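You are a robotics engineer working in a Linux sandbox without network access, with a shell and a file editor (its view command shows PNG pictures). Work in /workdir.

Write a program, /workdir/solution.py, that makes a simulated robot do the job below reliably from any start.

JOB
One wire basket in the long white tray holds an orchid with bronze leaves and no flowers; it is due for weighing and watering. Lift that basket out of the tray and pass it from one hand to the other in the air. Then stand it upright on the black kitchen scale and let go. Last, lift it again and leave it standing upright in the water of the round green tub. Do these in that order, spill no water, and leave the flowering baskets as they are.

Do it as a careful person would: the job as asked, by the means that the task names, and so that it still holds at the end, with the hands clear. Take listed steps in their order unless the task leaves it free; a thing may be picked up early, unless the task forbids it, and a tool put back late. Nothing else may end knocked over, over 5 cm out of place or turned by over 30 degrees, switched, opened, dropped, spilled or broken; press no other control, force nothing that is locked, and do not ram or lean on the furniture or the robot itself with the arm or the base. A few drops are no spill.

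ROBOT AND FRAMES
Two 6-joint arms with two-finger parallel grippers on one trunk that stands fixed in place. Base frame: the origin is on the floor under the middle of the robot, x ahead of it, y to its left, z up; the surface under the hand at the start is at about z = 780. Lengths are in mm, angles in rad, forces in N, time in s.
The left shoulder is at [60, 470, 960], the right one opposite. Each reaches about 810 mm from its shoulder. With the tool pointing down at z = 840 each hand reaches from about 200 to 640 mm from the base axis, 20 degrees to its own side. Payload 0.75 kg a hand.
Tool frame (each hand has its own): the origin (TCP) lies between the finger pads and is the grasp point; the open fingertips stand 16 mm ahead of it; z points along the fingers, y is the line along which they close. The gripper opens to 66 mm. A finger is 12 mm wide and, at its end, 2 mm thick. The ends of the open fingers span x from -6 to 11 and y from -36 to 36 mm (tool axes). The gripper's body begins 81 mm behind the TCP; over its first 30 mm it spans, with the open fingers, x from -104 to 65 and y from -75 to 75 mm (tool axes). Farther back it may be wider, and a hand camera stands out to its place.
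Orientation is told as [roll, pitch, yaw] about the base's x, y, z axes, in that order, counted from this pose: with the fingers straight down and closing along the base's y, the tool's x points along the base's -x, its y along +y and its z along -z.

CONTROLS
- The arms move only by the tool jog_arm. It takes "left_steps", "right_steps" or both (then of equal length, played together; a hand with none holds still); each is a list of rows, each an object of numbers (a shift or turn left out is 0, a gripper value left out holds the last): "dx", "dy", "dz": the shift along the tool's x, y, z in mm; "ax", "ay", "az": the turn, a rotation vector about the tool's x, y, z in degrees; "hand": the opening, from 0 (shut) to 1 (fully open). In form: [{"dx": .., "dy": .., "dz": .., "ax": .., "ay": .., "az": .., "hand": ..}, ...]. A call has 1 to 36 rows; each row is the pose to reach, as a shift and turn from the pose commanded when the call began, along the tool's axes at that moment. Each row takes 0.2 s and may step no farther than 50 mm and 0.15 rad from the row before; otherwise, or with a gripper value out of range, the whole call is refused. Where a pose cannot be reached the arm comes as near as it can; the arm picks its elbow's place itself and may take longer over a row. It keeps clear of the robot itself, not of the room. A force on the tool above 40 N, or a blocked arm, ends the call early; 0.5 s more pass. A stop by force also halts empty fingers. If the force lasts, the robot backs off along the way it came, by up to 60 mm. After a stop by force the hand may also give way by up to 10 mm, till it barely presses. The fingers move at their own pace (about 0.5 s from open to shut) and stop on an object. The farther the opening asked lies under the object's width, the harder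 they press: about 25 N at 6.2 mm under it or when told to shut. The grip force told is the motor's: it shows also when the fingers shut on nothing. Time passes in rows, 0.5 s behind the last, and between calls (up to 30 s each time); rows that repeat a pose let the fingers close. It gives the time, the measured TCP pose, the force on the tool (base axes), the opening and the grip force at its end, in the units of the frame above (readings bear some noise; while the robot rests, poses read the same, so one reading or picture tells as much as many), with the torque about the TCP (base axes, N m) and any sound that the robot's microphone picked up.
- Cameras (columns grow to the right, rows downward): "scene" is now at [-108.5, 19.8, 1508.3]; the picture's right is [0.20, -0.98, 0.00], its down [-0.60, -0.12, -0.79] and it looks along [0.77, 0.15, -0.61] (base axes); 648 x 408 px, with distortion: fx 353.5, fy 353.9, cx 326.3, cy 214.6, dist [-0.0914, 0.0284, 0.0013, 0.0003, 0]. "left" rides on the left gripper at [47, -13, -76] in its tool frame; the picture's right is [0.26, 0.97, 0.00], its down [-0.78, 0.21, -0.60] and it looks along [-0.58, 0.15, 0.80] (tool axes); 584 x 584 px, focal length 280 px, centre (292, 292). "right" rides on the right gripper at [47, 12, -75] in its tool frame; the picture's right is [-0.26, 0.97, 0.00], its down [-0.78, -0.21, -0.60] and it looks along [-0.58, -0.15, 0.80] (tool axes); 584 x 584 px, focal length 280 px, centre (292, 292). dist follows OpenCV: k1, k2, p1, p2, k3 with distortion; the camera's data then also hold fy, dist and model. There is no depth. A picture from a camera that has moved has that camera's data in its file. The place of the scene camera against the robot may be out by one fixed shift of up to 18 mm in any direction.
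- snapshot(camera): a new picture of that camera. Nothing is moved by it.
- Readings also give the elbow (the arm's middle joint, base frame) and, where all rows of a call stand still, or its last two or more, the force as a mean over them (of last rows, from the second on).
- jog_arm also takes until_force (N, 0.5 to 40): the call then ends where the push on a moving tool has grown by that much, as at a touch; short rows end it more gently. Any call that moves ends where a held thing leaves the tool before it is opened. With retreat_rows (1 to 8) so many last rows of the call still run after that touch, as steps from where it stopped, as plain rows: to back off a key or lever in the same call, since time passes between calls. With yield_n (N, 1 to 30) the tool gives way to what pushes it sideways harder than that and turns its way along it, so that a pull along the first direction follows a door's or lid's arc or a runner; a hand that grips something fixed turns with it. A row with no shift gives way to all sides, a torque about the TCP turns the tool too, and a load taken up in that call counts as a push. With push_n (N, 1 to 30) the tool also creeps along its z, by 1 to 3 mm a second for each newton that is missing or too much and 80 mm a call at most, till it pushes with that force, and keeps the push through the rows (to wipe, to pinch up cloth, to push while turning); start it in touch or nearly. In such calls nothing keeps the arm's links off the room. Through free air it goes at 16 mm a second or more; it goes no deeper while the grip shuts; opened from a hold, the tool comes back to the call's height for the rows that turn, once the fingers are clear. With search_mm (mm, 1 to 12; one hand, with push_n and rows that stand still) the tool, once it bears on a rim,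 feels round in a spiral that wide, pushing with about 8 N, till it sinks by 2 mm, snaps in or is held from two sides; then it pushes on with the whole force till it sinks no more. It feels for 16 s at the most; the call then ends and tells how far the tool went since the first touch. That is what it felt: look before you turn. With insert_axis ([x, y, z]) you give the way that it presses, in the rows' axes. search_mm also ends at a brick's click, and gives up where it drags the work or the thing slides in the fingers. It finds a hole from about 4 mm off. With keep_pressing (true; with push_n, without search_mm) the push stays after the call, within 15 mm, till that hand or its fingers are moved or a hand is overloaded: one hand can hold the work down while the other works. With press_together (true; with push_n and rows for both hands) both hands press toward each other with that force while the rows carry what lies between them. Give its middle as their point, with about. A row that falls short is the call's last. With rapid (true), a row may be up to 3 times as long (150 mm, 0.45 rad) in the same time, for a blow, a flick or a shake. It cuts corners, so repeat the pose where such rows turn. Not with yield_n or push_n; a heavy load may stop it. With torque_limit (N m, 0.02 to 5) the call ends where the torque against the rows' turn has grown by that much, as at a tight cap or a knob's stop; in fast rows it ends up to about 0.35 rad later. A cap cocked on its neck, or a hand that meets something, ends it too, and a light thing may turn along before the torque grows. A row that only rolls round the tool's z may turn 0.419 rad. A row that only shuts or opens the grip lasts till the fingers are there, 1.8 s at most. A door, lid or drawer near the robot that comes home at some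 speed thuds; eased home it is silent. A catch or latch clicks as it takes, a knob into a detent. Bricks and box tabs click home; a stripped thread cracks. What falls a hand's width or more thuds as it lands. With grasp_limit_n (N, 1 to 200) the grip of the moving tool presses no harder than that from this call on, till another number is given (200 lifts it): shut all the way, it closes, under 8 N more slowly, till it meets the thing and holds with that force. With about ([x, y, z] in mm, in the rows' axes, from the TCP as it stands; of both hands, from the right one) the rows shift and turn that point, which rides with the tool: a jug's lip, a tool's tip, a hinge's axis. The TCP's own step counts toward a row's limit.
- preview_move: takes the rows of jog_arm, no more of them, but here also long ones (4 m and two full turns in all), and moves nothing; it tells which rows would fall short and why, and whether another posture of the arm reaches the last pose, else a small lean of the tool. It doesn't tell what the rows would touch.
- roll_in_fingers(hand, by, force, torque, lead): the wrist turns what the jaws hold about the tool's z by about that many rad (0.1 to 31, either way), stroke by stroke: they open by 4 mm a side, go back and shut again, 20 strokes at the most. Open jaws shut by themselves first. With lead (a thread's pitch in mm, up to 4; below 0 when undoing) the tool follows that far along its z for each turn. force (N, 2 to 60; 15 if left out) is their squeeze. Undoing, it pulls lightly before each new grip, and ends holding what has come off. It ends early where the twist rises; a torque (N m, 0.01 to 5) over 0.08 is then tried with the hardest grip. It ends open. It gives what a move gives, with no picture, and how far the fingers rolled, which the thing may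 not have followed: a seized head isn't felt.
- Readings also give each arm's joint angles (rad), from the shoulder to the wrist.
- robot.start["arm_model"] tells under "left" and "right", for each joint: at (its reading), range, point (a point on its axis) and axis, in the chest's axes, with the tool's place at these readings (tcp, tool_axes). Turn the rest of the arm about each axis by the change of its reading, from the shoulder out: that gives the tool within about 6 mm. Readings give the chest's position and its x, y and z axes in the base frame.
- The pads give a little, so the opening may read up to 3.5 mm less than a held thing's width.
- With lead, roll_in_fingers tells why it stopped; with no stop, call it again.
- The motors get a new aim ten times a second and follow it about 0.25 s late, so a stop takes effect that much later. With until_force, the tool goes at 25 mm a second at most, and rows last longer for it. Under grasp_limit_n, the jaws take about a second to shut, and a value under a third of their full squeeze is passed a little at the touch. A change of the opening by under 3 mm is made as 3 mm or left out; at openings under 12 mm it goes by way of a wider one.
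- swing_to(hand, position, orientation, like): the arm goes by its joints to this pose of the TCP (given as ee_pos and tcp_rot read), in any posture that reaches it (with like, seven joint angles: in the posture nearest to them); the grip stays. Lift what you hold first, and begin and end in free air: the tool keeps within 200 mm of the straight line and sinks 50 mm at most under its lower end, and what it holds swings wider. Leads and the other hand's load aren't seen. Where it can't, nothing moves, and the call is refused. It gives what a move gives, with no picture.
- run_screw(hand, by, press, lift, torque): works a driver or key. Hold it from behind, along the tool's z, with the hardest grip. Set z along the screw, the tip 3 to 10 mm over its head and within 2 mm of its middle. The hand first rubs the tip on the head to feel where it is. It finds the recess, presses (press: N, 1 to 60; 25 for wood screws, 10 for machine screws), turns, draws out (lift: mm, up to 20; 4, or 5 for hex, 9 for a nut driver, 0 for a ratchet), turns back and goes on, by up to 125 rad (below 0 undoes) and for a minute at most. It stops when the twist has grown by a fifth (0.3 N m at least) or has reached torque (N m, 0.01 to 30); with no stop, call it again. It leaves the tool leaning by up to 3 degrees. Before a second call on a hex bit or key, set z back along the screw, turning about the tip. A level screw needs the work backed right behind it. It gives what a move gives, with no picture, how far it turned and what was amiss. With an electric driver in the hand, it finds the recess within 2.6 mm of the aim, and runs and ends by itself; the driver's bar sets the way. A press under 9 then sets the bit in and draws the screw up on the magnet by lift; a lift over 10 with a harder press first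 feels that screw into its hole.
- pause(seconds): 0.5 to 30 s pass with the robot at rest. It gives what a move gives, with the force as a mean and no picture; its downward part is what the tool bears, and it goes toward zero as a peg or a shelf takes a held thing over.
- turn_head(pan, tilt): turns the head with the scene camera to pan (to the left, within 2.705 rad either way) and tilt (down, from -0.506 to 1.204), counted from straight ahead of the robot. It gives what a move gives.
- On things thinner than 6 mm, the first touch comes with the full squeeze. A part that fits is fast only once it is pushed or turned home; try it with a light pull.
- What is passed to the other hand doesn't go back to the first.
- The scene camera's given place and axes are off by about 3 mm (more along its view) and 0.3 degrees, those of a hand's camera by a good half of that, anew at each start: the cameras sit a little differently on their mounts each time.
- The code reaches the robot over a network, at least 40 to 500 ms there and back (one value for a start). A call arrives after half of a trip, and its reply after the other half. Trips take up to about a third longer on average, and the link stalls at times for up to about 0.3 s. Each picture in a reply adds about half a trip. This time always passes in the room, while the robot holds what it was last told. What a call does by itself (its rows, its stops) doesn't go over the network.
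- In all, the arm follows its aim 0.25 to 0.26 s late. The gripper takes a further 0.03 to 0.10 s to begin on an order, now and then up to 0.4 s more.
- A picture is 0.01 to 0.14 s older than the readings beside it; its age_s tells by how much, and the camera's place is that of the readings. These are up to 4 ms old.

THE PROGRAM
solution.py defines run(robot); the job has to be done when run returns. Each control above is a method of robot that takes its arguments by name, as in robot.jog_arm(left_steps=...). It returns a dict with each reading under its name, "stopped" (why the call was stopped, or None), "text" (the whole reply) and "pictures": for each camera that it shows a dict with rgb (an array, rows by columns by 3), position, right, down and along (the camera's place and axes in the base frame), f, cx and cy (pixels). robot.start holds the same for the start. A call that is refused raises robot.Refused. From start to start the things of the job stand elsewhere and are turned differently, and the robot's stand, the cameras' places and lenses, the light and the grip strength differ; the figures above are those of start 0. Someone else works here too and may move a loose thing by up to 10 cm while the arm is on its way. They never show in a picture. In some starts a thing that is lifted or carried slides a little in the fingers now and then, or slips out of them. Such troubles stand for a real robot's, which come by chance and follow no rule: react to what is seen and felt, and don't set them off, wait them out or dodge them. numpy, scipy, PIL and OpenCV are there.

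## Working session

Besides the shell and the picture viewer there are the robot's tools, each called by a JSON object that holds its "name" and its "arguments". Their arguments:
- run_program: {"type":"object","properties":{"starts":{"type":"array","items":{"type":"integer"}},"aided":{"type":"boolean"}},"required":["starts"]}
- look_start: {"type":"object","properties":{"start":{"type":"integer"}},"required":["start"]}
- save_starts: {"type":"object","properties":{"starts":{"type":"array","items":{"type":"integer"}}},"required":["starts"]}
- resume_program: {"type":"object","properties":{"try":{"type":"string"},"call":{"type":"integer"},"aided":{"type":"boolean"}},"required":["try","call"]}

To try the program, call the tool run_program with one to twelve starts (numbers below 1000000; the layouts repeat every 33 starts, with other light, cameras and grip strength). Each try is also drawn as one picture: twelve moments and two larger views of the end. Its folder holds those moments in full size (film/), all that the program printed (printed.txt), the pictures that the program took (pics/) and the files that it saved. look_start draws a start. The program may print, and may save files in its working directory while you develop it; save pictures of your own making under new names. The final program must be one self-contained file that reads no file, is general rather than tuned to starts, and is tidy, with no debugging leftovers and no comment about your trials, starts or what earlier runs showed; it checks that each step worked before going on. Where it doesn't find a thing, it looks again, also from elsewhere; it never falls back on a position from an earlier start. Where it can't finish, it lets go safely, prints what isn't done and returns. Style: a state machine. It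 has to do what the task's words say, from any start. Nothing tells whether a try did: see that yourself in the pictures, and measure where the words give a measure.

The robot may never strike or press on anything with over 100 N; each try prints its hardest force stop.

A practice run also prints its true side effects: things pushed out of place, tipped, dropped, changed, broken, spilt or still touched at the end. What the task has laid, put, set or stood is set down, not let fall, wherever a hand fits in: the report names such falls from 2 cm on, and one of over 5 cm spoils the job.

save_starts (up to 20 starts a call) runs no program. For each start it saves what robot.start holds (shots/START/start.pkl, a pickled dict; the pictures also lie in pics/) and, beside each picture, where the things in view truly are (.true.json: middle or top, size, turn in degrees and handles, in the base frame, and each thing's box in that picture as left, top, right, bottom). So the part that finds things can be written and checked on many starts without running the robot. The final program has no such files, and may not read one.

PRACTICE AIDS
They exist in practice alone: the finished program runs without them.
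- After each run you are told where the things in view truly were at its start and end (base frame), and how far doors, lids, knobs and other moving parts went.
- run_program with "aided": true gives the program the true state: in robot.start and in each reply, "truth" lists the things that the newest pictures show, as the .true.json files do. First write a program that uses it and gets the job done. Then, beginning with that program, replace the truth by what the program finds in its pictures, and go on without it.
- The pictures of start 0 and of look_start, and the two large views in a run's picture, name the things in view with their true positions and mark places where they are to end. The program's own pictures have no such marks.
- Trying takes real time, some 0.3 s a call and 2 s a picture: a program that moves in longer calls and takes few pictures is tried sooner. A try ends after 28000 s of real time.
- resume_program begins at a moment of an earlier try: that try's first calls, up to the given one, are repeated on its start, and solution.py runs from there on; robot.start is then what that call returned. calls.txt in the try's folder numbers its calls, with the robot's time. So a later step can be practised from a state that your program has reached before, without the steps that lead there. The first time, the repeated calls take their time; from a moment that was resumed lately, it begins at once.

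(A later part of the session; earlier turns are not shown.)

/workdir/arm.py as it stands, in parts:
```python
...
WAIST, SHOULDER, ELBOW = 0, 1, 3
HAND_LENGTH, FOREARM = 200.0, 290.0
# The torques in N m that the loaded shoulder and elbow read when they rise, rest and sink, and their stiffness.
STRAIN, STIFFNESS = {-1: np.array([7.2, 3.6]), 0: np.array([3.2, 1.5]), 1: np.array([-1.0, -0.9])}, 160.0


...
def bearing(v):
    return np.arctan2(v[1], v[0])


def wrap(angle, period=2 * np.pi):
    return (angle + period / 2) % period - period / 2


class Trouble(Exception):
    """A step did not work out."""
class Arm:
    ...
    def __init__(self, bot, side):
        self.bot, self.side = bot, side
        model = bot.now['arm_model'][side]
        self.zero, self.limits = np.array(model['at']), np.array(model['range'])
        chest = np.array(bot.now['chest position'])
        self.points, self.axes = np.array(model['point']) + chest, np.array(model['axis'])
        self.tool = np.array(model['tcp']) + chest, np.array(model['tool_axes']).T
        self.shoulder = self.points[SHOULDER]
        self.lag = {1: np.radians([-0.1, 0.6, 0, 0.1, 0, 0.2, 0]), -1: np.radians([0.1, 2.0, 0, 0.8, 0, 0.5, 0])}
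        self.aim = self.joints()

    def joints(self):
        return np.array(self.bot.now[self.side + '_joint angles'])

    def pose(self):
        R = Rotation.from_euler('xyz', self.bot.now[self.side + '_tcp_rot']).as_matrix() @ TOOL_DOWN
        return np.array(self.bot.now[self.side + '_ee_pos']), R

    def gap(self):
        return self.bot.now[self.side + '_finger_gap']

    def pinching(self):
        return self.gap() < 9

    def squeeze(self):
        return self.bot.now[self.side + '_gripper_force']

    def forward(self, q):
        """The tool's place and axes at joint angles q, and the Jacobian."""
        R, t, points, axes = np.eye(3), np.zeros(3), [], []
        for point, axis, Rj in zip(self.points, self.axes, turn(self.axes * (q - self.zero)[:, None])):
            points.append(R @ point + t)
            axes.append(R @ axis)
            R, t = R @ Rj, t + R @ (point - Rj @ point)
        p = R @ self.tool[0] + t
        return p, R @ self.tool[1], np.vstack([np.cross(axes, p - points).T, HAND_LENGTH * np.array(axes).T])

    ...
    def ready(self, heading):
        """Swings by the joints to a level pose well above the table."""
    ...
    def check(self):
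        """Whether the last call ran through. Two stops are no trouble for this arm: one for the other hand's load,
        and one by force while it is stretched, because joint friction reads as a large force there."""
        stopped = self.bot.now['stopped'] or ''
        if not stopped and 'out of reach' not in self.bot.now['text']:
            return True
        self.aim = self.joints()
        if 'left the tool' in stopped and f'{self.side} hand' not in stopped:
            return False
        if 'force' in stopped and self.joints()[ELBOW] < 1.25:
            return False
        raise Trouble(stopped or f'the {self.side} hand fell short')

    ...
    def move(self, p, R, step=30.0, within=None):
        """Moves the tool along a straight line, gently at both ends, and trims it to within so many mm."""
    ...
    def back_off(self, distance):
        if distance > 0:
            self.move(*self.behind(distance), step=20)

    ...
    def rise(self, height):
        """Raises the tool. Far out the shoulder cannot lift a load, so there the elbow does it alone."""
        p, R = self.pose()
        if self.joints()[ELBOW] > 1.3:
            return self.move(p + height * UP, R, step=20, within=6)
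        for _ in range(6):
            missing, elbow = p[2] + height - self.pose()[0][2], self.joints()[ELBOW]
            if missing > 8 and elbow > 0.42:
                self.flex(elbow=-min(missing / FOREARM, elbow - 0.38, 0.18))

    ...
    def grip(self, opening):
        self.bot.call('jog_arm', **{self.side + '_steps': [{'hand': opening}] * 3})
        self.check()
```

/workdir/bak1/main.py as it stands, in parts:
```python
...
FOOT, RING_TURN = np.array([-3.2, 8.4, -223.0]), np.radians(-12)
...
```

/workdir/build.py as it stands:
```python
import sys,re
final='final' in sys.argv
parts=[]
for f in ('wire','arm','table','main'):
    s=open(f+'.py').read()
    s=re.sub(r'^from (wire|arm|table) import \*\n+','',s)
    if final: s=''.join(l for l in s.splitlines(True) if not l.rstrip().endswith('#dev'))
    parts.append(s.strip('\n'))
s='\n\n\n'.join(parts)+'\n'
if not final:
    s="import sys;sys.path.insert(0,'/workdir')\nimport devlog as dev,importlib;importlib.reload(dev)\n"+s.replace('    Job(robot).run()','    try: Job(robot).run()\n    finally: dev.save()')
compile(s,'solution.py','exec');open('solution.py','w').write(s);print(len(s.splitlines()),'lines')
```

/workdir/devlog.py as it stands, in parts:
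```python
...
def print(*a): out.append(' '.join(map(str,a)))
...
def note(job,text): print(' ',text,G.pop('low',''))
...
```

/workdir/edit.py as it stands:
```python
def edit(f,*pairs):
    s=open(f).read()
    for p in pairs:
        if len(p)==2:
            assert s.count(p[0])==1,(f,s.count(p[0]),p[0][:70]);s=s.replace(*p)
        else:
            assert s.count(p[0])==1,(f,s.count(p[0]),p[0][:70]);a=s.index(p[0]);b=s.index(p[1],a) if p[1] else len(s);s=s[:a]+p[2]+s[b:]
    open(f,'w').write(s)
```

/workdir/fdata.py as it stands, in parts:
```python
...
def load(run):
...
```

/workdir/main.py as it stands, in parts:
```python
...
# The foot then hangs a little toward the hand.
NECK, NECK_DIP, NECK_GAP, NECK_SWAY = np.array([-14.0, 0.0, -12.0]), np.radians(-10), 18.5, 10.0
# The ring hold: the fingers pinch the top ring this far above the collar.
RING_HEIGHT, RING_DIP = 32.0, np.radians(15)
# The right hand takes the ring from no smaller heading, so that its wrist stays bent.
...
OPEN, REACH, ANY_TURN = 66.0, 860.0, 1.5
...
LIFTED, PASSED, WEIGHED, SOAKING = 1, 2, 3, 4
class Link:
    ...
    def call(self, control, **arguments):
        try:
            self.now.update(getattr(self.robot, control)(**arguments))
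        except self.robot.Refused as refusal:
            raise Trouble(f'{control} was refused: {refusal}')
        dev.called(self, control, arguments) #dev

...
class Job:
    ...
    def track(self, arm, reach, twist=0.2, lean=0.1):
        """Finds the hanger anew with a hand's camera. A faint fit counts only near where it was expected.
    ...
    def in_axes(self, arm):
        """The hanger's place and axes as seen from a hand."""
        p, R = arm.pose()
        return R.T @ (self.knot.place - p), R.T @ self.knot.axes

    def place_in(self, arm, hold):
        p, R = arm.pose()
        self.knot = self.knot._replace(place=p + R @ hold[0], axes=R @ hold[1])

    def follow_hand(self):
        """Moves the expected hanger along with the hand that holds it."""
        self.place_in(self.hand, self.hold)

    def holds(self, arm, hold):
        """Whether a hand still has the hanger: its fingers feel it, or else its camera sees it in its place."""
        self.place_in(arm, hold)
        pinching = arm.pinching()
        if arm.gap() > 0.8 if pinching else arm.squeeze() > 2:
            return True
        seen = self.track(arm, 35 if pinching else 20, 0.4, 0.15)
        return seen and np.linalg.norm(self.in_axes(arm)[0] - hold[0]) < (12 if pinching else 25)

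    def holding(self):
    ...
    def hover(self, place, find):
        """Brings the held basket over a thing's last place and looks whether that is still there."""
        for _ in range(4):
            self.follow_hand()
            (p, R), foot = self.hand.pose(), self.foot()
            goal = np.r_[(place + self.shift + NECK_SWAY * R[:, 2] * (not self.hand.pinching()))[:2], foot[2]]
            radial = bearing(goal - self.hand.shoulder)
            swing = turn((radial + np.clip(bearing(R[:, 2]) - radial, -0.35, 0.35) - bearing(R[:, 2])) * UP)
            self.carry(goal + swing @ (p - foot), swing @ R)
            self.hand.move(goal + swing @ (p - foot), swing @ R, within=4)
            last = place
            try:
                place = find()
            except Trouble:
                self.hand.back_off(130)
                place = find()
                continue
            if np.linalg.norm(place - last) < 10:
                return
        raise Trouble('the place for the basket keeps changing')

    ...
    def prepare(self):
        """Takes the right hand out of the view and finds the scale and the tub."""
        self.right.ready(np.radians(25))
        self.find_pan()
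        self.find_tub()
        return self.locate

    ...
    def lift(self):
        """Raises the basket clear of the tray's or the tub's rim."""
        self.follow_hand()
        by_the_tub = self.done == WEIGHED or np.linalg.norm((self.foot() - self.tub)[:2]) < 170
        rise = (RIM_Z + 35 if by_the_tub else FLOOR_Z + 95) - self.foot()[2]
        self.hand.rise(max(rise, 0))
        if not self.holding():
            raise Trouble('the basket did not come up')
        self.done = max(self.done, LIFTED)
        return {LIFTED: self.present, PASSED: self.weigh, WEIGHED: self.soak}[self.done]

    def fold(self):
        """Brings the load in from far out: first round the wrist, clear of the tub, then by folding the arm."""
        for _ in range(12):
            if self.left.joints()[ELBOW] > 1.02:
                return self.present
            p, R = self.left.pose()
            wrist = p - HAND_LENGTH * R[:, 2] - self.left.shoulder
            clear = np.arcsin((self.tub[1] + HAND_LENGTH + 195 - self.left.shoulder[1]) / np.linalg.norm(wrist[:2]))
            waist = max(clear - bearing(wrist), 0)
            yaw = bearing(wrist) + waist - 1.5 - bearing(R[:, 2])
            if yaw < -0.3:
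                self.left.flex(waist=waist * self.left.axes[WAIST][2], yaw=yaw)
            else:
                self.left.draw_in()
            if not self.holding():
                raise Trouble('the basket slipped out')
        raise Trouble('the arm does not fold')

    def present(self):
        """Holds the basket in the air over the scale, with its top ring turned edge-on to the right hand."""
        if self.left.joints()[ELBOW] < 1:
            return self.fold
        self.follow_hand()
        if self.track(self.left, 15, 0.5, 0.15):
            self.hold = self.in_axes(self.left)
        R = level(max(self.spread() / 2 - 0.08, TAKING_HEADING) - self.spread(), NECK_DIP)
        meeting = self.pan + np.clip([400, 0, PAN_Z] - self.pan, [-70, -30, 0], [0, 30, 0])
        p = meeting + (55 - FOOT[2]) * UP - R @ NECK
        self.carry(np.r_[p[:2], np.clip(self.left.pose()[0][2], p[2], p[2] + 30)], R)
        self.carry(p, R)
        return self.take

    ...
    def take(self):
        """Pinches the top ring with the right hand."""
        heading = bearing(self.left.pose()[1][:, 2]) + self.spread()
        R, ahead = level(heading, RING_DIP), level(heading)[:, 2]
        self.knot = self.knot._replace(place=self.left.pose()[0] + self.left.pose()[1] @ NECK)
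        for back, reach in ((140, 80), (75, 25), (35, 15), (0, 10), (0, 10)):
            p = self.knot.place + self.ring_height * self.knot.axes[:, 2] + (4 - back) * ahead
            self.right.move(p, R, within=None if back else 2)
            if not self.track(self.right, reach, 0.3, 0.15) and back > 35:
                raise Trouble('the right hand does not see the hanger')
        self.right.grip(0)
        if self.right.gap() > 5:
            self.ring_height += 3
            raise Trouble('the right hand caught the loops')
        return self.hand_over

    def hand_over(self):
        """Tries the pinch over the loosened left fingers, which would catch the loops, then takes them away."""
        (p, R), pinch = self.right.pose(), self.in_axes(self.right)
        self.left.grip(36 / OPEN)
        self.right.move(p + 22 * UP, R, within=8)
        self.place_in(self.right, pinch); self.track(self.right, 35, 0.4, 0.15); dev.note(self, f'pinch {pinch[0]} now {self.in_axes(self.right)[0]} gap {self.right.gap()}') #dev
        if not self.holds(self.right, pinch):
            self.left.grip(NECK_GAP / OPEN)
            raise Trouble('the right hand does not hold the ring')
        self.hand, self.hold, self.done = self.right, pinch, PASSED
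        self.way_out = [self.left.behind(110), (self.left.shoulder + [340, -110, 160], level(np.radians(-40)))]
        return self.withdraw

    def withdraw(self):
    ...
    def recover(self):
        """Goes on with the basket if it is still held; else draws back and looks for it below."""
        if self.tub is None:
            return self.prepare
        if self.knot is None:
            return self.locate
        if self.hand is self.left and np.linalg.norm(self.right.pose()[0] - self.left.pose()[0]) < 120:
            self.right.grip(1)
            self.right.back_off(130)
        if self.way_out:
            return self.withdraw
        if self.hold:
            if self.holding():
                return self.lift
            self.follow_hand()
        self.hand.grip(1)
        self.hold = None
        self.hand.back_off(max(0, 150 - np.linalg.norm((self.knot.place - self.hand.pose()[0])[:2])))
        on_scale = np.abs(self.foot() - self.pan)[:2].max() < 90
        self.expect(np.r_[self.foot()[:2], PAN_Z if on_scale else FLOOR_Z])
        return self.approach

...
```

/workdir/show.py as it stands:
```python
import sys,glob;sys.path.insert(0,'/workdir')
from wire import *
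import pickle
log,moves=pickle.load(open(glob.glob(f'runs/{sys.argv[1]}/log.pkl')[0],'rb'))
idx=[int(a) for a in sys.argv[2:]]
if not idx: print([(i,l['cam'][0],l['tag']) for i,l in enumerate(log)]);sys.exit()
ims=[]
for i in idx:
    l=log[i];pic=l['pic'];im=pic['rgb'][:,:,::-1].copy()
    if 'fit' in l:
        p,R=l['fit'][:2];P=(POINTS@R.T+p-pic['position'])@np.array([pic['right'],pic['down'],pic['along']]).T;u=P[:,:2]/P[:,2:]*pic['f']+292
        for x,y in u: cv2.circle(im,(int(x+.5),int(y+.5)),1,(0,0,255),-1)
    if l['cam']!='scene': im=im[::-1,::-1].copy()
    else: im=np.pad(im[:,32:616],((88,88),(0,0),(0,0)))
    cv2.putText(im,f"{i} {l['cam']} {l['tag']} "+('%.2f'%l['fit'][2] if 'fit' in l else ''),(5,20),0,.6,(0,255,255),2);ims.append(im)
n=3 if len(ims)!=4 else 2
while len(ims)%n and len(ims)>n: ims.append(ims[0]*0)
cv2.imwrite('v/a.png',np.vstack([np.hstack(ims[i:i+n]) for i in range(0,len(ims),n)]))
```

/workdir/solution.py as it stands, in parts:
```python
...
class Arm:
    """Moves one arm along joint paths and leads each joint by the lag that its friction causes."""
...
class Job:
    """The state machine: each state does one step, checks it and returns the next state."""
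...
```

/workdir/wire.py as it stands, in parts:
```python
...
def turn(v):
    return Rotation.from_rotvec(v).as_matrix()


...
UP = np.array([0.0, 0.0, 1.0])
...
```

```bash
cd /workdir; sed -n '/== hand_over/,/== soak/p' runs/019_start37/dev.txt | cut -c1-190 | head -40; echo; sed -n '/== lift/,/== take/p' runs/019_start39/dev.txt | cut -c1-170 | head -40; grep -H "left the tool" runs/01[2-9]*/dev.txt | cut -c1-100
```

```text
== hand_over t=86 call 39 gaps 20.4 2.1 N 13.7 30.2
 [13] R ok 0.50 12 [ 378.4   57.9 1083.5] d2 tool [29.5  2.7  6.1] yaw -85 up [6.8 2.2] head 80 gap 0.3  TRUE [ 388.   57. 1095.] yaw -84 tilt 4 foot 867
  pinch [29.1  4.2  6.1] now [29.5  2.7  6.1] gap 0.3 
 [14] R ok 0.50 12 [ 377.9   58.3 1084.6] d1 tool [28.4  3.3  6.1] yaw -86 up [ 5.9 -0.6] head 80 gap 0.3  TRUE [ 387.   58. 1096.] yaw -85 tilt 3 foot 869
== withdraw t=90 call 44 gaps 36.9 0.3 N 1.3 29.9
== weigh t=102 call 47 gaps 65.7 0.3 N 0.1 29.5
 [15] R ok 0.55 15 [ 378.3   57.4 1096.5] d3 tool [30.1  1.8  6.1] yaw -86 up [4.3 0.9] head 79 gap 0.3  TRUE [ 388.   57. 1108.] yaw -85 tilt 1 foot 884
 [16] found rim [408.9  51.3 873.5] 0.11 err [14.9 -8.7]  TRUE [ 388.   57. 1109.] yaw -85 tilt 1 foot 884
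 [17] R NO 0.36 9 [ 372.6   73.4 1104. ] d26 tool [ 29.8 -21.9   6.1] yaw -81 up [11.6 11.8] head 79 gap 0.3  TRUE [ 359.   77. 1114.] yaw -85 tilt 1 foot 890
  TROUBLE the basket slipped out 
== recover t=109 call 51 gaps 65.7 0.3 N 0.1 30.4
 [18] R ok 0.48 11 [ 347.9   78.3 1105.1] d1 tool [28.4  3.3  6.1] yaw -95 up [3.5 4.7] head 79 gap 0.3  TRUE [ 359.   77. 1115.] yaw -85 tilt 1 foot 891
== lift t=109 call 52 gaps 65.7 0.3 N 0.1 30.4
 [19] R ok 0.48 13 [ 350.4   77.3 1104.9] d5 tool [29.3 -0.4  6.1] yaw -87 up [ 6.3 -2.7] head 80 gap 0.3  TRUE [ 358.   77. 1115.] yaw -85 tilt 1 foot 891
== weigh t=113 call 54 gaps 65.7 0.3 N 0.0 30.2
 [20] R ok 0.48 13 [ 350.2   77.3 1104.9] d4 tool [29.3 -0.2  6.1] yaw -87 up [ 6.  -3.1] head 80 gap 0.3  TRUE [ 357.   77. 1115.] yaw -85 tilt 1 foot 891
 [21] found rim [378.4  78.4 881.9] 0.12 err [13.4 -1.6]  TRUE [ 357.   77. 1115.] yaw -85 tilt 1 foot 891
 [22] R NO 0.36 9 [ 374.    68.  1103.4] d23 tool [ 29.6 -18.5   6.1] yaw -100 up [11.4  8.4] head 79 gap 0.3  TRUE [ 364.   71. 1113.] yaw -85 tilt 1 foot 890
  TROUBLE the basket slipped out 
== recover t=121 call 58 gaps 65.7 0.3 N 0.0 29.9
 [23] R ok 0.43 9 [ 353.2   71.6 1102.5] d2 tool [30.4  2.6  6.1] yaw -96 up [2.3 4.8] head 79 gap 0.3  TRUE [ 364.   71. 1113.] yaw -85 tilt 1 foot 890
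== lift t=121 call 59 gaps 65.7 0.3 N 0.0 29.9
 [24] R ok 0.44 11 [ 356.9   70.2 1102.8] d6 tool [28.8 -1.6  6.1] yaw -88 up [ 7.8 -5.5] head 80 gap 0.3  TRUE [ 363.   70. 1112.] yaw -85 tilt 1 foot 888
== weigh t=125 call 61 gaps 65.7 0.3 N 0.1 30.0
 [25] R ok 0.43 11 [ 355.9   70.3 1102.8] d5 tool [28.8 -0.6  6.1] yaw -87 up [ 8.1 -4.7] head 80 gap 0.3  TRUE [ 363.   70. 1112.] yaw -85 tilt 1 foot 888
 [26] found rim [379.1  71.4 879.8] 0.12 err [ 9.1 -1.6]  TRUE [ 363.   70. 1112.] yaw -85 tilt 1 foot 889
 [27] R ok 0.43 11 [ 358.1   72.1 1099.1] d5 tool [29.2 -0.8  6.1] yaw -88 up [ 7.4 -2.9] head 80 gap 0.3  TRUE [ 365.   72. 1109.] yaw -84 tilt 1 foot 884
 [28] found scale [378.  75. 798.] 0.62 err [0. 5.]  TRUE [ 366.   73. 1116.] yaw -84 tilt 0 foot 892
  touched True at -10.7 shift [-15.    2.5   0. ]  8 5 6 6 7 6 6 7 5 6 6 6 6 4 0 0
 [29] R ok 0.63 28 [ 354.7   69.2 1004.3] d6 tool [ 18.9   3.8 117.6] yaw -83 up [3.8 0.9] head 79 gap 66.0  TRUE [ 373.   70. 1021.] yaw -85 tilt 0 foot 798
 [30] found scale [378.  75. 798.] 0.69 err [0. 5.]  TRUE [ 373.   70. 1021.] yaw -85 tilt 0 foot 798
 [31] found rim [380.2  75.9 798. ] 0.16 err [-0.8  1.9]  TRUE [ 373.   70. 1021.] yaw -85 tilt 0 foot 798
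== grasp t=169 call 92 gaps 65.7 66.0 N 0.0 0.1
 [32] R ok 0.82 42 [ 346.5   88.1 1018. ] d25 tool [ 0.2 20.  98.6] yaw -79 up [ 3.  -3.1] head 51 gap 66.0  TRUE [ 373.   70. 1021.] yaw -85 tilt 0 foot 798
 [33] R ok 0.87 41 [ 352.5   85.8 1015.9] d7 tool [-10.1  -9.9  36.2] yaw -80 up [ 2.3 -3. ] head 52 gap 66.0  TRUE [ 373.   70. 1021.] yaw -85 tilt 0 foot 798
 [34] R ok 0.66 28 [ 356.7   83.8 1018. ] d5 tool [-16.8  -5.8  -9.8] yaw -80 up [ 2.1 -2.7] head 52 gap 66.0  TRUE [ 373.   70. 1021.] yaw -85 tilt 0 foot 798
 [35] R ok 0.68 30 [ 356.5   83.8 1018.5] d0 tool [-14.1  -0.4 -11.4] yaw -79 up [ 2.  -2.8] head 52 gap 66.0  TRUE [ 373.   70. 1021.] yaw -85 tilt 0 foot 798
== lift t=188 call 103 gaps 65.7 19.2 N 0.1 5.7
== soak t=192 call 105 gaps 65.7 19.2 N 0.1 5.9

== lift t=36 call 23 gaps 20.2 66.1 N 9.3 0.0
  flex [  0. -10.   0.   0.] [ 788.  351. 1074.] [ 47.  61. -32.] dip -12 F [ -7.   2. -11.] tau [5.5 3.8]
  flex [ 0. -4.  0.  0.] [ 792.  348. 1086.] [ 47.  58. -29.] dip -12 F [ 10.  -3. -13.] tau [8.  2.9]
== present t=42 call 25 gaps 20.2 66.1 N 8.7 0.0
 [8] L ok 0.71 22 [ 776.6  346.  1097.2] d3 tool [-14.5  -2.7 -13.1] yaw -52 up [3.2 2.4] head -2 gap 20.2  TRUE [ 781.  356. 1099.] yaw -50 tilt 5 foot 870
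!! 27 jog_arm stopped in row 4 (left hand): the force on the tool passed its limit at 40 N (the readings []
!! 28 jog_arm stopped in row 3 (left hand): the force on the tool passed its limit at 40 N (the readings []
!! 29 jog_arm stopped in row 3 (left hand): the force on the tool passed its limit at 40 N (the readings []
  TROUBLE the left hand is stopped again and again 
== recover t=47 call 29 gaps 19.6 66.1 N 7.6 0.1
== lift t=47 call 29 gaps 19.6 66.1 N 7.6 0.1
  flex [  0. -10.   0.   0.] [ 792.  327. 1078.] [ 46.  57. -23.] dip -7 F [ -4.   1. -12.] tau [6.3 3.9]
  flex [ 0. -2.  0.  0.] [ 794.  326. 1092.] [ 46.  55. -21.] dip -8 F [ -1.  -0. -12.] tau [6.3 3.4]
== present t=52 call 31 gaps 19.6 66.1 N 7.2 0.1
== fold t=52 call 31 gaps 19.6 66.1 N 7.2 0.1
  flex [  0.   0.  -0. -95.] [ 566.  145. 1089.] [ 46.  55. -87.] dip -7 F [22. -7. -4.] tau [ 4.5 -0.2]
  flex [-7.  0.  0.  0.] [ 546.  149. 1163.] [ 39.  54. -87.] dip -7 F [32. -7. -1.] tau [ 6.5 -0.1]
  flex [ 0. 13.  0.  0.] [ 538.  151. 1093.] [ 39.  67. -88.] dip -6 F [ 8. -3.  0.] tau [ 0.7 -0.8]
== present t=69 call 35 gaps 19.6 66.1 N 7.2 0.0
 [9] L ok 0.48 12 [ 536.7  165.5 1101.8] d4 tool [-10.6  -3.3 -13.1] yaw -150 up [-0.4 -7.6] head -100 gap 19.6  TRUE [ 542.  165. 1112.] yaw 214 tilt 5 foot 884
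== take t=79 call 40 gaps 19.6 66.1 N 7.1 0.1
== lift t=170 call 102 gaps 66.1 19.6 N 0.1 6.1
== soak t=174 call 104 gaps 66.1 19.6 N 0.1 5.4
 [25] found tub [ 485.  -142.5  784. ] 0.60 0.73 err [5.  7.5]  TRUE [ 481. -146. 1145.] yaw -93 tilt 6 foot 916
  touched True at 2.1 shift [ -5.  -17.5   4.2]  6 5 6 6 6 6 6 7 6 6 6 7 5 6 6 7 6 5 5 7 5 0 1
 [26] R ok 0.88 42 [ 484.6 -165.4 1008. ] d8 tool [14.5 -4.8 89.6] yaw -92 up [ 1.  -2.4] head 40 gap 65.5  TRUE [ 481. -151. 1007.] yaw -89 tilt 0 foot 784
== finish t=214 call 137 gaps 66.1 65.5 N 0.0 0.0
 [27] found tub [ 487.5 -142.5  784. ] 0.63 0.49 err [7.5 7.5]  TRUE [ 481. -151. 1007.] yaw -89 tilt 0 foot 784
 [28] found rim [ 493.1 -142.4  784. ] 0.12 err [4.1 5.6]  TRUE [ 481. -151. 1007.] yaw -89 tilt 0 foot 784
  off the middle [5.6 0.1 0. ] 
runs/014_start10/dev.txt:!! 56 jog_arm stopped in row 1 (right hand): the held thing left the tool; 
runs/014_start10/dev.txt:  TROUBLE stopped in row 1 (right hand): the held thing left the tool; the 
runs/014_start6/dev.txt:!! 87 jog_arm stopped in row 10 (right hand): the held thing left the tool; 
runs/014_start6/dev.txt:  TROUBLE stopped in row 10 (right hand): the held thing left the tool; the 
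runs/014_start8/dev.txt:!! 54 jog_arm stopped in row 4 (left hand): the held thing left the tool; th
runs/014_start8/dev.txt:  TROUBLE stopped in row 4 (left hand): the held thing left the tool; the co
runs/014_start8/dev.txt:!! 79 jog_arm stopped in row 3 (left hand): the held thing left the tool; th
runs/014_start8/dev.txt:  TROUBLE stopped in row 3 (left hand): the held thing left the tool; the co
runs/018_start41/dev.txt:!! 51 jog_arm stopped in row 2 (right hand): the held thing left the tool; 
runs/019_start34/dev.txt:!! 39 jog_arm stopped in row 3 (left hand): the held thing left the tool; t
runs/019_start34/dev.txt:!! 41 jog_arm stopped in row 4 (right hand): the held thing left the tool; 
runs/019_start34/dev.txt:  TROUBLE stopped in row 4 (right hand): the held thing left the tool; the 
runs/019_start34/dev.txt:!! 101 jog_arm stopped in row 1 (left hand): the held thing left the tool; 
```

```bash
cd /workdir; sed -n '/== take/,/== approach/p' runs/014_start10/dev.txt | cut -c1-170; sed -n '44,54p' runs/018_start41/calls.txt | cut -c1-200;  sed -n '50,58p' runs/014_start10/calls.txt | cut -c1-200; python3 show.py 018_start41 13 14; cp v/a.png v/b.png;  python3 show.py 019_start34 11 12; python3 -c "
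import cv2,numpy as np
cv2.imwrite('v/a.png',np.vstack([cv2.imread('v/b.png'),cv2.imread('v/a.png')]))"
```

```text
== take t=62 call 32 gaps 20.1 66.0 N 7.1 0.1
 [8] R ok 0.61 27 [ 395.5   50.  1075.8] d18 tool [ -0.1 -17.1 151.8] yaw 67 up [-7.  2.] head 62 gap 66.0  TRUE [ 395.   53. 1079.] yaw 67 tilt 3 foot 852
 [9] R ok 0.58 23 [ 397.7   51.7 1074.5] d3 tool [11.1 -6.6 80. ] yaw 67 up [-7.4  1.2] head 62 gap 66.0  TRUE [ 395.   54. 1078.] yaw 67 tilt 3 foot 851
 [10] R ok 0.56 19 [ 399.4   52.4 1074.7] d2 tool [21.7 -6.4 41.2] yaw 68 up [-7.2  1.6] head 62 gap 66.0  TRUE [ 395.   54. 1078.] yaw 67 tilt 3 foot 851
 [11] R ok 0.56 16 [ 400.8   53.6 1074.6] d2 tool [30.6 -4.9  6.1] yaw 67 up [-7.2  1.2] head 62 gap 66.0  TRUE [ 395.   54. 1077.] yaw 67 tilt 3 foot 850
 [12] R ok 0.54 15 [ 401.3   53.6 1074.1] d1 tool [30.6 -3.   5.3] yaw 66 up [-7.  1.] head 62 gap 66.0  TRUE [ 395.   54. 1076.] yaw 67 tilt 3 foot 849
== hand_over t=79 call 45 gaps 20.2 2.4 N 7.7 25.0
 [13] L ok 0.43 8 [ 380.    48.5 1080.2] d3 tool [-18.7   2.7 -11.4] yaw 65 up [-1.  -4.5] head -71 gap 20.2  TRUE [ 395.   53. 1075.] yaw 69 tilt 4 foot 847
 [14] L ok 0.31 5 [ 378.6   49.4 1087.7] d8 tool [-25.7   1.3 -11.8] yaw 87 up [  8.9 -12.7] head -71 gap 36.4  TRUE [ 396.   52. 1088.] yaw 74 tilt 5 foot 859
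  pinch test True 6.8 gap 2.0 
 [15] L ok 0.60 29 [ 371.4   46.9 1094.7] d10 tool [-2.8 -7.9 98.7] yaw 72 up [-0.1 -5.3] head -71 gap 66.0  TRUE [ 395.   53. 1093.] yaw 75 tilt 7 foot 863
!! 56 jog_arm stopped in row 1 (right hand): the held thing left the tool; the commanded pose is now the []
  TROUBLE stopped in row 1 (right hand): the held thing left the tool; the commanded pose is now the measured one 
== recover t=94 call 56 gaps 66.0 0.0 N 0.1 19.5
== approach t=116 call 76 gaps 66.0 65.6 N 0.1 0.1
44 91.0 s snapshot
45 93.3 s jog_arm
46 94.8 s jog_arm
47 96.2 s jog_arm
48 97.5 s jog_arm
49 97.7 s snapshot
50 100.1 s jog_arm
51 101.1 s jog_arm
52 103.4 s jog_arm
53 107.5 s jog_arm
54 107.7 s snapshot
50 85.3 s jog_arm
51 86.5 s jog_arm
52 86.5 s snapshot
53 89.1 s jog_arm
54 91.7 s jog_arm
55 91.7 s snapshot
56 93.7 s jog_arm
57 95.0 s jog_arm
58 96.0 s jog_arm
```

View /workdir/v/a.png

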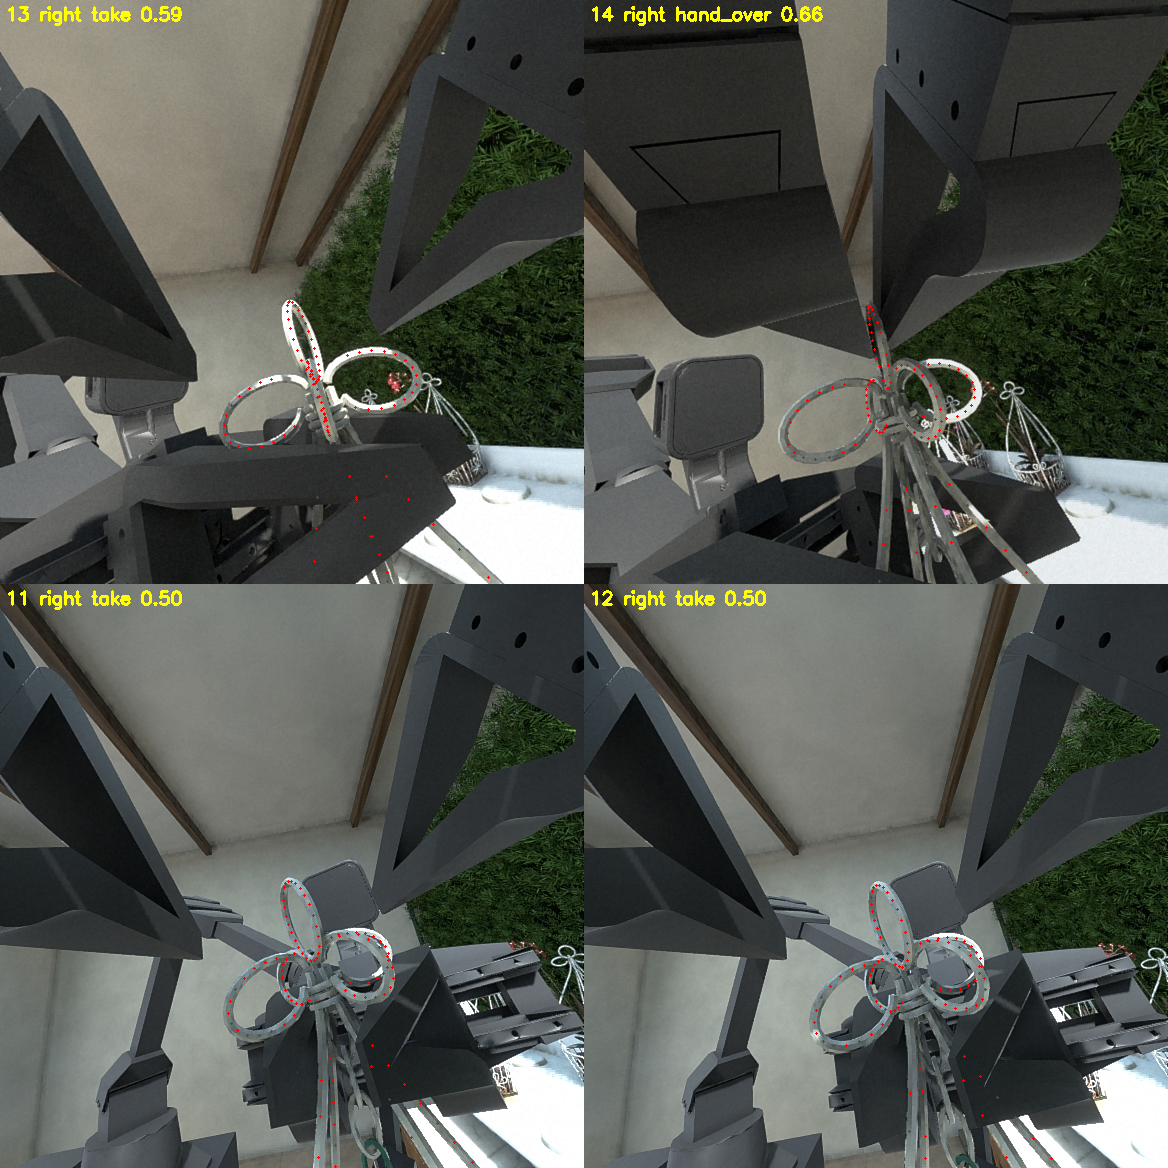

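```bash
cd /workdir; cat > meet.py <<'E'
import sys,glob,pickle,numpy as np
np.set_printoptions(precision=0,suppress=True)
def th(t,n):
    for x in t or []:
        if x['name']==n: return x
for d in sorted(g for p in sys.argv[1:] for g in glob.glob(f'runs/{p}*')):
    log,moves=pickle.load(open(d+'/log.pkl','rb'))
    pan=[th(l['truth'],'kitchen scale pan') for l in log if th(l['truth'],'kitchen scale pan')][0]['top'];pan=np.array(pan)
    T=[l for l in log if l['tag']=='take']
    if not T: continue
    l=T[0];b=th(l['truth'],'bronze wing basket');r=l['r'];c=np.array(b['centre'])
    m=pan+np.clip([400,0,798]-pan,[-70,-30,0],[0,30,0])
    pin=[(m_[2]['right_finger_gap'],m_[2]['right_gripper_force']) for m_ in moves if m_[2]['right_finger_gap']<4]
    g=np.array(pin);e=g[:,0]<0.05
    print(d[5:],'pan',pan[:2],'off pan',(c-pan)[:2],'off meet',(c-m)[:2],'z',b['foot_top_z'][0],'L',np.degrees(r['left_joint angles'])[[3,5]],'R',np.degrees(T[4]['r']['right_joint angles'])[[3,5]],'gap %.1f..%.1f'%(g[:,0].min(),g[:,0].max()),'N0 %.1f min %.1f'%(g[0,1],g[:,1].min()))
E
python3 meet.py 013 014 015 018 019
```

```text
013_start1 pan [378.  70.] off pan [  3. -33.] off meet [ 3. -3.] z 844.0 L [ 94. -81.] R [ 80. -52.] gap 1.9..2.0 N0 32.9 min 32.5
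013_start2 pan [378.  70.] off pan [ -6. -42.] off meet [ -6. -12.] z 850.0 L [ 93. -81.] R [ 81. -52.] gap 0.0..0.0 N0 21.4 min 20.5
013_start4 pan [378.  70.] off pan [ 16. -15.] off meet [16. 15.] z 855.0 L [116. -58.] R [85. -6.] gap 2.0..2.4 N0 33.5 min 32.2
013_start5 pan [378.  70.] off pan [ 12. -28.] off meet [12.  2.] z 854.0 L [ 94. -82.] R [ 73. -54.] gap 2.2..2.5 N0 23.4 min 22.2
014_start10 pan [378.  70.] off pan [ 12. -13.] off meet [12. 17.] z 852.0 L [117. -58.] R [87. -7.] gap 0.0..2.4 N0 25.0 min 19.1
014_start11 pan [428.  20.] off pan [-38. -35.] off meet [-10. -15.] z 846.0 L [105. -53.] R [103. -15.] gap 1.8..2.2 N0 30.5 min 30.5
014_start12 pan [478.  20.] off pan [-42. -15.] off meet [28.  5.] z 856.0 L [102. -52.] R [ 91. -12.] gap 1.9..1.9 N0 32.7 min 32.2
014_start13 pan [428. -30.] off pan [-39.  17.] off meet [-11. -13.] z 841.0 L [ 81. -77.] R [ 88. -58.] gap 2.1..2.4 N0 28.9 min 28.4
014_start6 pan [378.  70.] off pan [ 13. -10.] off meet [13. 20.] z 860.0 L [117. -58.] R [88. -6.] gap 1.9..2.7 N0 25.7 min 25.4
014_start8 pan [378.  70.] off pan [-18. -47.] off meet [-18. -17.] z 848.0 L [115. -57.] R [100.  -3.] gap 2.0..3.9 N0 32.6 min 32.4
015_start10 pan [378.  70.] off pan [  9. -15.] off meet [ 9. 15.] z 853.0 L [120. -54.] R [ 81. -31.] gap 2.0..2.4 N0 25.2 min 24.5
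015_start14 pan [428.  70.] off pan [-19. -22.] off meet [9. 8.] z 854.0 L [116. -52.] R [ 80. -34.] gap 2.1..3.0 N0 33.3 min 32.4
015_start15 pan [428. -30.] off pan [-23.  20.] off meet [  5. -10.] z 847.0 L [108. -48.] R [ 94. -37.] gap 2.0..2.3 N0 33.0 min 32.4
015_start16 pan [378.  70.] off pan [-15. -26.] off meet [-15.   4.] z 843.0 L [ 92. -83.] R [ 86. -47.] gap 1.5..1.7 N0 33.2 min 32.5
015_start17 pan [428.  20.] off pan [-24. -31.] off meet [  4. -11.] z 853.0 L [108. -48.] R [ 94. -38.] gap 2.1..2.3 N0 33.0 min 32.4
015_start18 pan [378.  70.] off pan [ -7. -41.] off meet [ -7. -11.] z 846.0 L [ 92. -81.] R [ 83. -53.] gap 2.0..2.1 N0 28.2 min 27.4
015_start8 pan [378.  70.] off pan [-16. -52.] off meet [-16. -22.] z 853.0 L [118. -53.] R [ 98. -27.] gap 2.0..2.2 N0 32.8 min 32.2
018_start19 pan [428. -30.] off pan [-25.  45.] off meet [ 3. 15.] z 861.0 L [ 87. -72.] R [ 73. -53.] gap 2.1..2.4 N0 22.4 min 22.4
018_start41 pan [378.  70.] off pan [-11. -53.] off meet [-11. -23.] z 852.0 L [118. -53.] R [ 98. -29.] gap 0.0..2.1 N0 31.3 min 23.9
018_start51 pan [378.  70.] off pan [ -2. -26.] off meet [-2.  4.] z 839.0 L [ 93. -83.] R [ 81. -53.] gap 2.2..2.2 N0 28.0 min 27.4
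018_start52 pan [428. -30.] off pan [-23.  34.] off meet [5. 4.] z 862.0 L [ 89. -69.] R [ 79. -50.] gap 2.1..2.1 N0 20.7 min 20.4
019_start33 pan [428.  20.] off pan [ -9. -10.] off meet [19. 10.] z 846.0 L [ 81. -78.] R [ 67. -62.] gap 2.2..2.9 N0 24.3 min 23.4
019_start34 pan [378.  70.] off pan [  5. -32.] off meet [ 5. -2.] z 836.0 L [ 94. -82.] R [ 83. -52.] gap 0.0..2.6 N0 33.5 min 25.7
019_start35 pan [378.  70.] off pan [  3. -33.] off meet [ 3. -3.] z 838.0 L [ 92. -82.] R [ 84. -52.] gap 2.0..2.0 N0 32.9 min 32.6
019_start36 pan [428.  20.] off pan [-31. -22.] off meet [-3. -2.] z 848.0 L [108. -49.] R [ 93. -38.] gap 2.1..2.1 N0 29.7 min 29.2
019_start37 pan [378.  70.] off pan [  4. -16.] off meet [ 4. 14.] z 846.0 L [120. -54.] R [ 85. -29.] gap 0.3..2.1 N0 30.2 min 29.5
019_start38 pan [378.  70.] off pan [ 10. -42.] off meet [ 10. -12.] z 849.0 L [ 92. -81.] R [ 78. -54.] gap 1.8..2.2 N0 20.1 min 19.5
019_start39 pan [378.  70.] off pan [ 15. -17.] off meet [15. 13.] z 855.0 L [119. -53.] R [ 83. -31.] gap 2.0..2.2 N0 29.1 min 28.7
019_start40 pan [378.  20.] off pan [-18. -34.] off meet [-18. -14.] z 840.0 L [ 88. -77.] R [ 92. -56.] gap 2.1..2.1 N0 33.1 min 32.6
```

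```bash
cd /workdir; cat > stops.py <<'E'
import sys,glob,pickle,re,numpy as np
np.set_printoptions(precision=0,suppress=True)
for d in sorted(g for p in sys.argv[1:] for g in glob.glob(f'runs/{p}*')):
    log,moves=pickle.load(open(d+'/log.pkl','rb'));t=open(d+'/dev.txt').read()
    calls=[int(c) for c in re.findall(r'== present t=\d+ call (\d+)',t)]
    el=lambda c,s='left':round(np.degrees(moves[c-1][2][s+'_joint angles'][3]))
    st=[(i+1,'L' if 'left hand' in m[2]['stopped'] else 'R',el(i+1,'left' if 'left hand' in m[2]['stopped'] else 'right')) for i,m in enumerate(moves) if 'force' in (m[2]['stopped'] or '')]
    print(d[5:],'present at',[(c,el(c)) for c in calls],'stops',st)
E
python3 stops.py 013 014 015 018 019
```

```text
013_start1 present at [(21, 41), (27, 61)] stops []
013_start2 present at [(17, 49), (22, 67)] stops []
013_start4 present at [(18, 47), (24, 66)] stops []
013_start5 present at [(17, 58)] stops [(19, 'L', 66), (20, 'L', 69)]
014_start10 present at [(21, 44), (27, 65)] stops []
014_start11 present at [(18, 56), (21, 63)] stops []
014_start12 present at [(17, 37), (24, 68)] stops []
014_start13 present at [(19, 54), (22, 61)] stops []
014_start6 present at [(18, 52), (22, 61)] stops []
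014_start8 present at [(20, 30), (29, 70), (59, 114), (84, 113), (111, 114)] stops [(24, 'L', 39), (107, 'R', 99)]
015_start10 present at [(31, 45), (37, 63)] stops []
015_start14 present at [(18, 41), (24, 61)] stops []
015_start15 present at [(17, 50), (22, 68)] stops []
015_start16 present at [(20, 52), (23, 62)] stops []
015_start17 present at [(17, 48), (22, 67)] stops []
015_start18 present at [(19, 30), (27, 63)] stops []
015_start19 present at [(21, 21), (29, 23)] stops [(22, 'L', 22), (23, 'L', 22), (24, 'L', 21), (25, 'L', 23), (26, 'L', 25), (27, 'L', 25), (28, 'L', 25), (29, 'L', 23), (30, 'L', 20), (31, 'L', 22), (32, 'L', 21), (33, 'L', 19), (34, 'L', 17), (35, 'L', 18), (36, 'L', 18), (37, 'L', 18)]
015_start8 present at [(25, 30), (34, 65)] stops [(26, 'L', 29), (27, 'L', 28), (28, 'L', 28)]
018_start19 present at [(24, 22), (31, 59)] stops []
018_start41 present at [(21, 33), (28, 62)] stops [(23, 'L', 31)]
018_start51 present at [(21, 32), (30, 69)] stops []
018_start52 present at [(20, 24), (27, 62)] stops []
019_start33 present at [(26, 34), (32, 61)] stops []
019_start34 present at [(18, 42), (24, 65), (46, 92), (52, 92), (79, 92), (126, 122)] stops [(74, 'R', 79)]
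019_start35 present at [(18, 48), (21, 60)] stops []
019_start36 present at [(18, 35), (23, 60)] stops []
019_start37 present at [(18, 48), (22, 61)] stops []
019_start38 present at [(18, 74)] stops []
019_start39 present at [(25, 58), (31, 55), (35, 67)] stops [(27, 'L', 64), (28, 'L', 66), (29, 'L', 68)]
019_start40 present at [(19, 82)] stops []
```

```bash
cd /workdir; cat > e3.py <<'E'
from edit import edit
edit('arm.py',
('''        self.aim = self.joints()

    def joints(self):''','''        self.aim = self.joints()
        self.empty_squeeze = np.inf

    def joints(self):'''),
('''    def forward(self, q):''','''    def feels(self):
        """Whether something is felt between the fingers. Shut on a wire they press harder than on nothing."""
        if self.pinching():
            return self.gap() > 0.15 or self.squeeze() > 1.1 * self.empty_squeeze
        return self.squeeze() > 2

    def forward(self, q):'''),
('''        self.bot.call('jog_arm', **{self.side + '_steps': [{'hand': opening}] * 3})
        self.check()''','''        self.bot.call('jog_arm', **{self.side + '_steps': [{'hand': opening}] * 3})
        self.check()

    def feel_nothing(self):
        """Shuts the empty fingers once to learn how that feels."""
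        self.grip(0)
        self.empty_squeeze = self.squeeze()
        self.grip(1)'''))
edit('main.py',
('''NECK_SWAY = np.array([-14.0, 0.0, -12.0]), np.radians(-10), 18.5, 10.0
''','''NECK_SWAY = np.array([-14.0, 0.0, -12.0]), np.radians(-10), 18.5, 10.0
LOOSE_GAP = 30.0
'''),
('''        pinching = arm.pinching()
        if arm.gap() > 0.8 if pinching else arm.squeeze() > 2:
            return True
        seen = self.track(arm, 35 if pinching else 20, 0.4, 0.15)
        return seen and np.linalg.norm(self.in_axes(arm)[0] - hold[0]) < (12 if pinching else 25)
''','''        if arm.feels():
            return True
        slack = 12 if arm.pinching() else 25
        return self.track(arm, slack, 0.4, 0.15) and np.linalg.norm(self.in_axes(arm)[0] - hold[0]) < slack
'''),
('''        self.right.ready(np.radians(25))
''','''        self.right.ready(np.radians(25))
        self.right.feel_nothing()
        dev.note(self, f'empty {self.right.empty_squeeze}') #dev
'''),
('{LIFTED: self.present, PASSED','{LIFTED: self.fold, PASSED'),
('''            if self.left.joints()[ELBOW] > 1.02:
                return self.present
            p, R = self.left.pose()
''','''            (p, R), elbow = self.left.pose(), self.left.joints()[ELBOW]
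'''),
('''            if yaw < -0.3:
''','''            if elbow > (BENT if yaw < -0.3 else 1.02):
                return self.present
            if yaw < -0.3:
'''),
('''        if self.left.joints()[ELBOW] < 1:
            return self.fold
''',''),
('[-70, -30, 0], [0, 30, 0])','[-70, -15, 0], [0, 15, 0])'),
('(55 - FOOT[2]) * UP - R @ NECK','(55 - FOOT[2]) * UP - R @ self.hold[0]'),
('''        self.knot = self.knot._replace(place=self.left.pose()[0] + self.left.pose()[1] @ NECK)
''','''        self.follow_hand()
'''),
('    def hand_over(self):','''        self.hand, self.hold, self.done = self.right''','''    def hand_over(self):
        """Tries the pinch over the loosened left fingers, which would catch the loops, then takes them away."""
        p, R = self.right.pose()
        yaw = self.yaw() + wrap(bearing(R[:, 2]) - self.yaw() - RING_TURN, np.pi)
        pinch = self.in_axes(self.right)[0] * [1, 0, 1], R.T @ turn(yaw * UP)
        if not self.holds(self.right, pinch):
            raise Trouble('the right hand missed the ring')
        self.left.grip(LOOSE_GAP / OPEN)
        self.right.move(p + 12 * UP, R)
        self.place_in(self.right, pinch); self.track(self.right, 35, 0.4, 0.15); dev.note(self, f'pinch {pinch[0]} now {self.in_axes(self.right)[0]} gap {self.right.gap()} rose {self.right.pose()[0][2] - p[2]:.0f}') #dev
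        if not self.holds(self.right, pinch):
            raise Trouble('the right hand does not hold the ring')
'''),
('''            self.right.grip(1)
            self.right.back_off(130)
''','''            self.left.grip(NECK_GAP / OPEN)
            self.right.grip(1)
            self.right.back_off(130)
'''),
)
edit('arm.py',('''HAND_LENGTH, FOREARM = 200.0, 290.0
''','''HAND_LENGTH, FOREARM = 200.0, 290.0
# Below this elbow angle an arm counts as stretched.
BENT = 1.25
'''),('self.joints()[ELBOW] < 1.25','self.joints()[ELBOW] < BENT'),('self.joints()[ELBOW] > 1.3:','self.joints()[ELBOW] > BENT:'))
E
python3 e3.py; python3 build.py; cat mkx.py
```

```text
1043 lines
# usage: mkx.py RUN N [xpfile]: dev build that replays N calls of RUN, with an optional patch file appended
import sys,os
os.system('python3 build.py')
s=open('solution.py').read().replace('try: Job(robot).run()',f'try: Job(dev.Replay(robot,{sys.argv[1]!r},{sys.argv[2]})).run()')
if len(sys.argv)>3: s+='\n'+open(sys.argv[3]).read()
open('solution.py','w').write(s)
```

```bash
cd /workdir; cat > xf.py <<'E'
import fcntl
def _faults():
    with open('/workdir/faults.txt','r+') as f:
        fcntl.flock(f,fcntl.LOCK_EX);L=f.read().splitlines();f.seek(0);f.truncate();f.write('\n'.join(L[1:]))
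    return eval(L[0]) if L else {}
_F={}
_init=Job.__init__
def init(self,robot):
    _F.clear();_F.update(_faults());print('FAULTS',_F);_init(self,robot)
Job.__init__=init
_search=Job.search
def search(self,name,find,gaze):
    f=_search(self,name,find,gaze)
    return f+np.r_[_F.pop(name),0] if name in _F else f
Job.search=search
def _drop(job,arm,gap):
    dev.note(job,'FAKE SLIP');job.bot.call('jog_arm',**{arm.side+'_steps':[{'hand':.9 if gap else .15}]*3+[{'hand':gap/66}]*3})
_move=Arm.move
_J=[]
_run=Job.run
def jrun(self): _J[:]=[self];_run(self)
Job.run=jrun
def move(self,p,R,**k):
    job=_J[0];s=dev.G['state']
    _move(self,p,R,**k)
    if s in _F and self is (job.right if s=='hand_over' else job.hand) and self.gap()<40:
        _F[s]-=1
        if _F[s]==0: del _F[s];_drop(job,self,0 if self.pinching() else NECK_GAP)
Arm.move=move
_rise=Arm.rise
def rise(self,h):
    if 'rise' in _F: _rise(self,_F.pop('rise'));_drop(_J[0],self,NECK_GAP);h=40
    _rise(self,h)
Arm.rise=rise
E
cat > faults.txt <<'E'
{'basket':(0,100),'scale':(70,-70),'tub':(-70,-70),'hand_over':1}
{'basket':(-60,-80),'scale':(-70,70),'tub':(70,70),'weigh':1}
{'basket':(70,70),'scale':(0,100),'tub':(0,100),'rise':45}
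{'basket':(-100,0),'scale':(-70,-70),'tub':(-100,0),'soak':2}
E
python3 build.py; cat xf.py >> solution.py
```

```text
1043 lines
```

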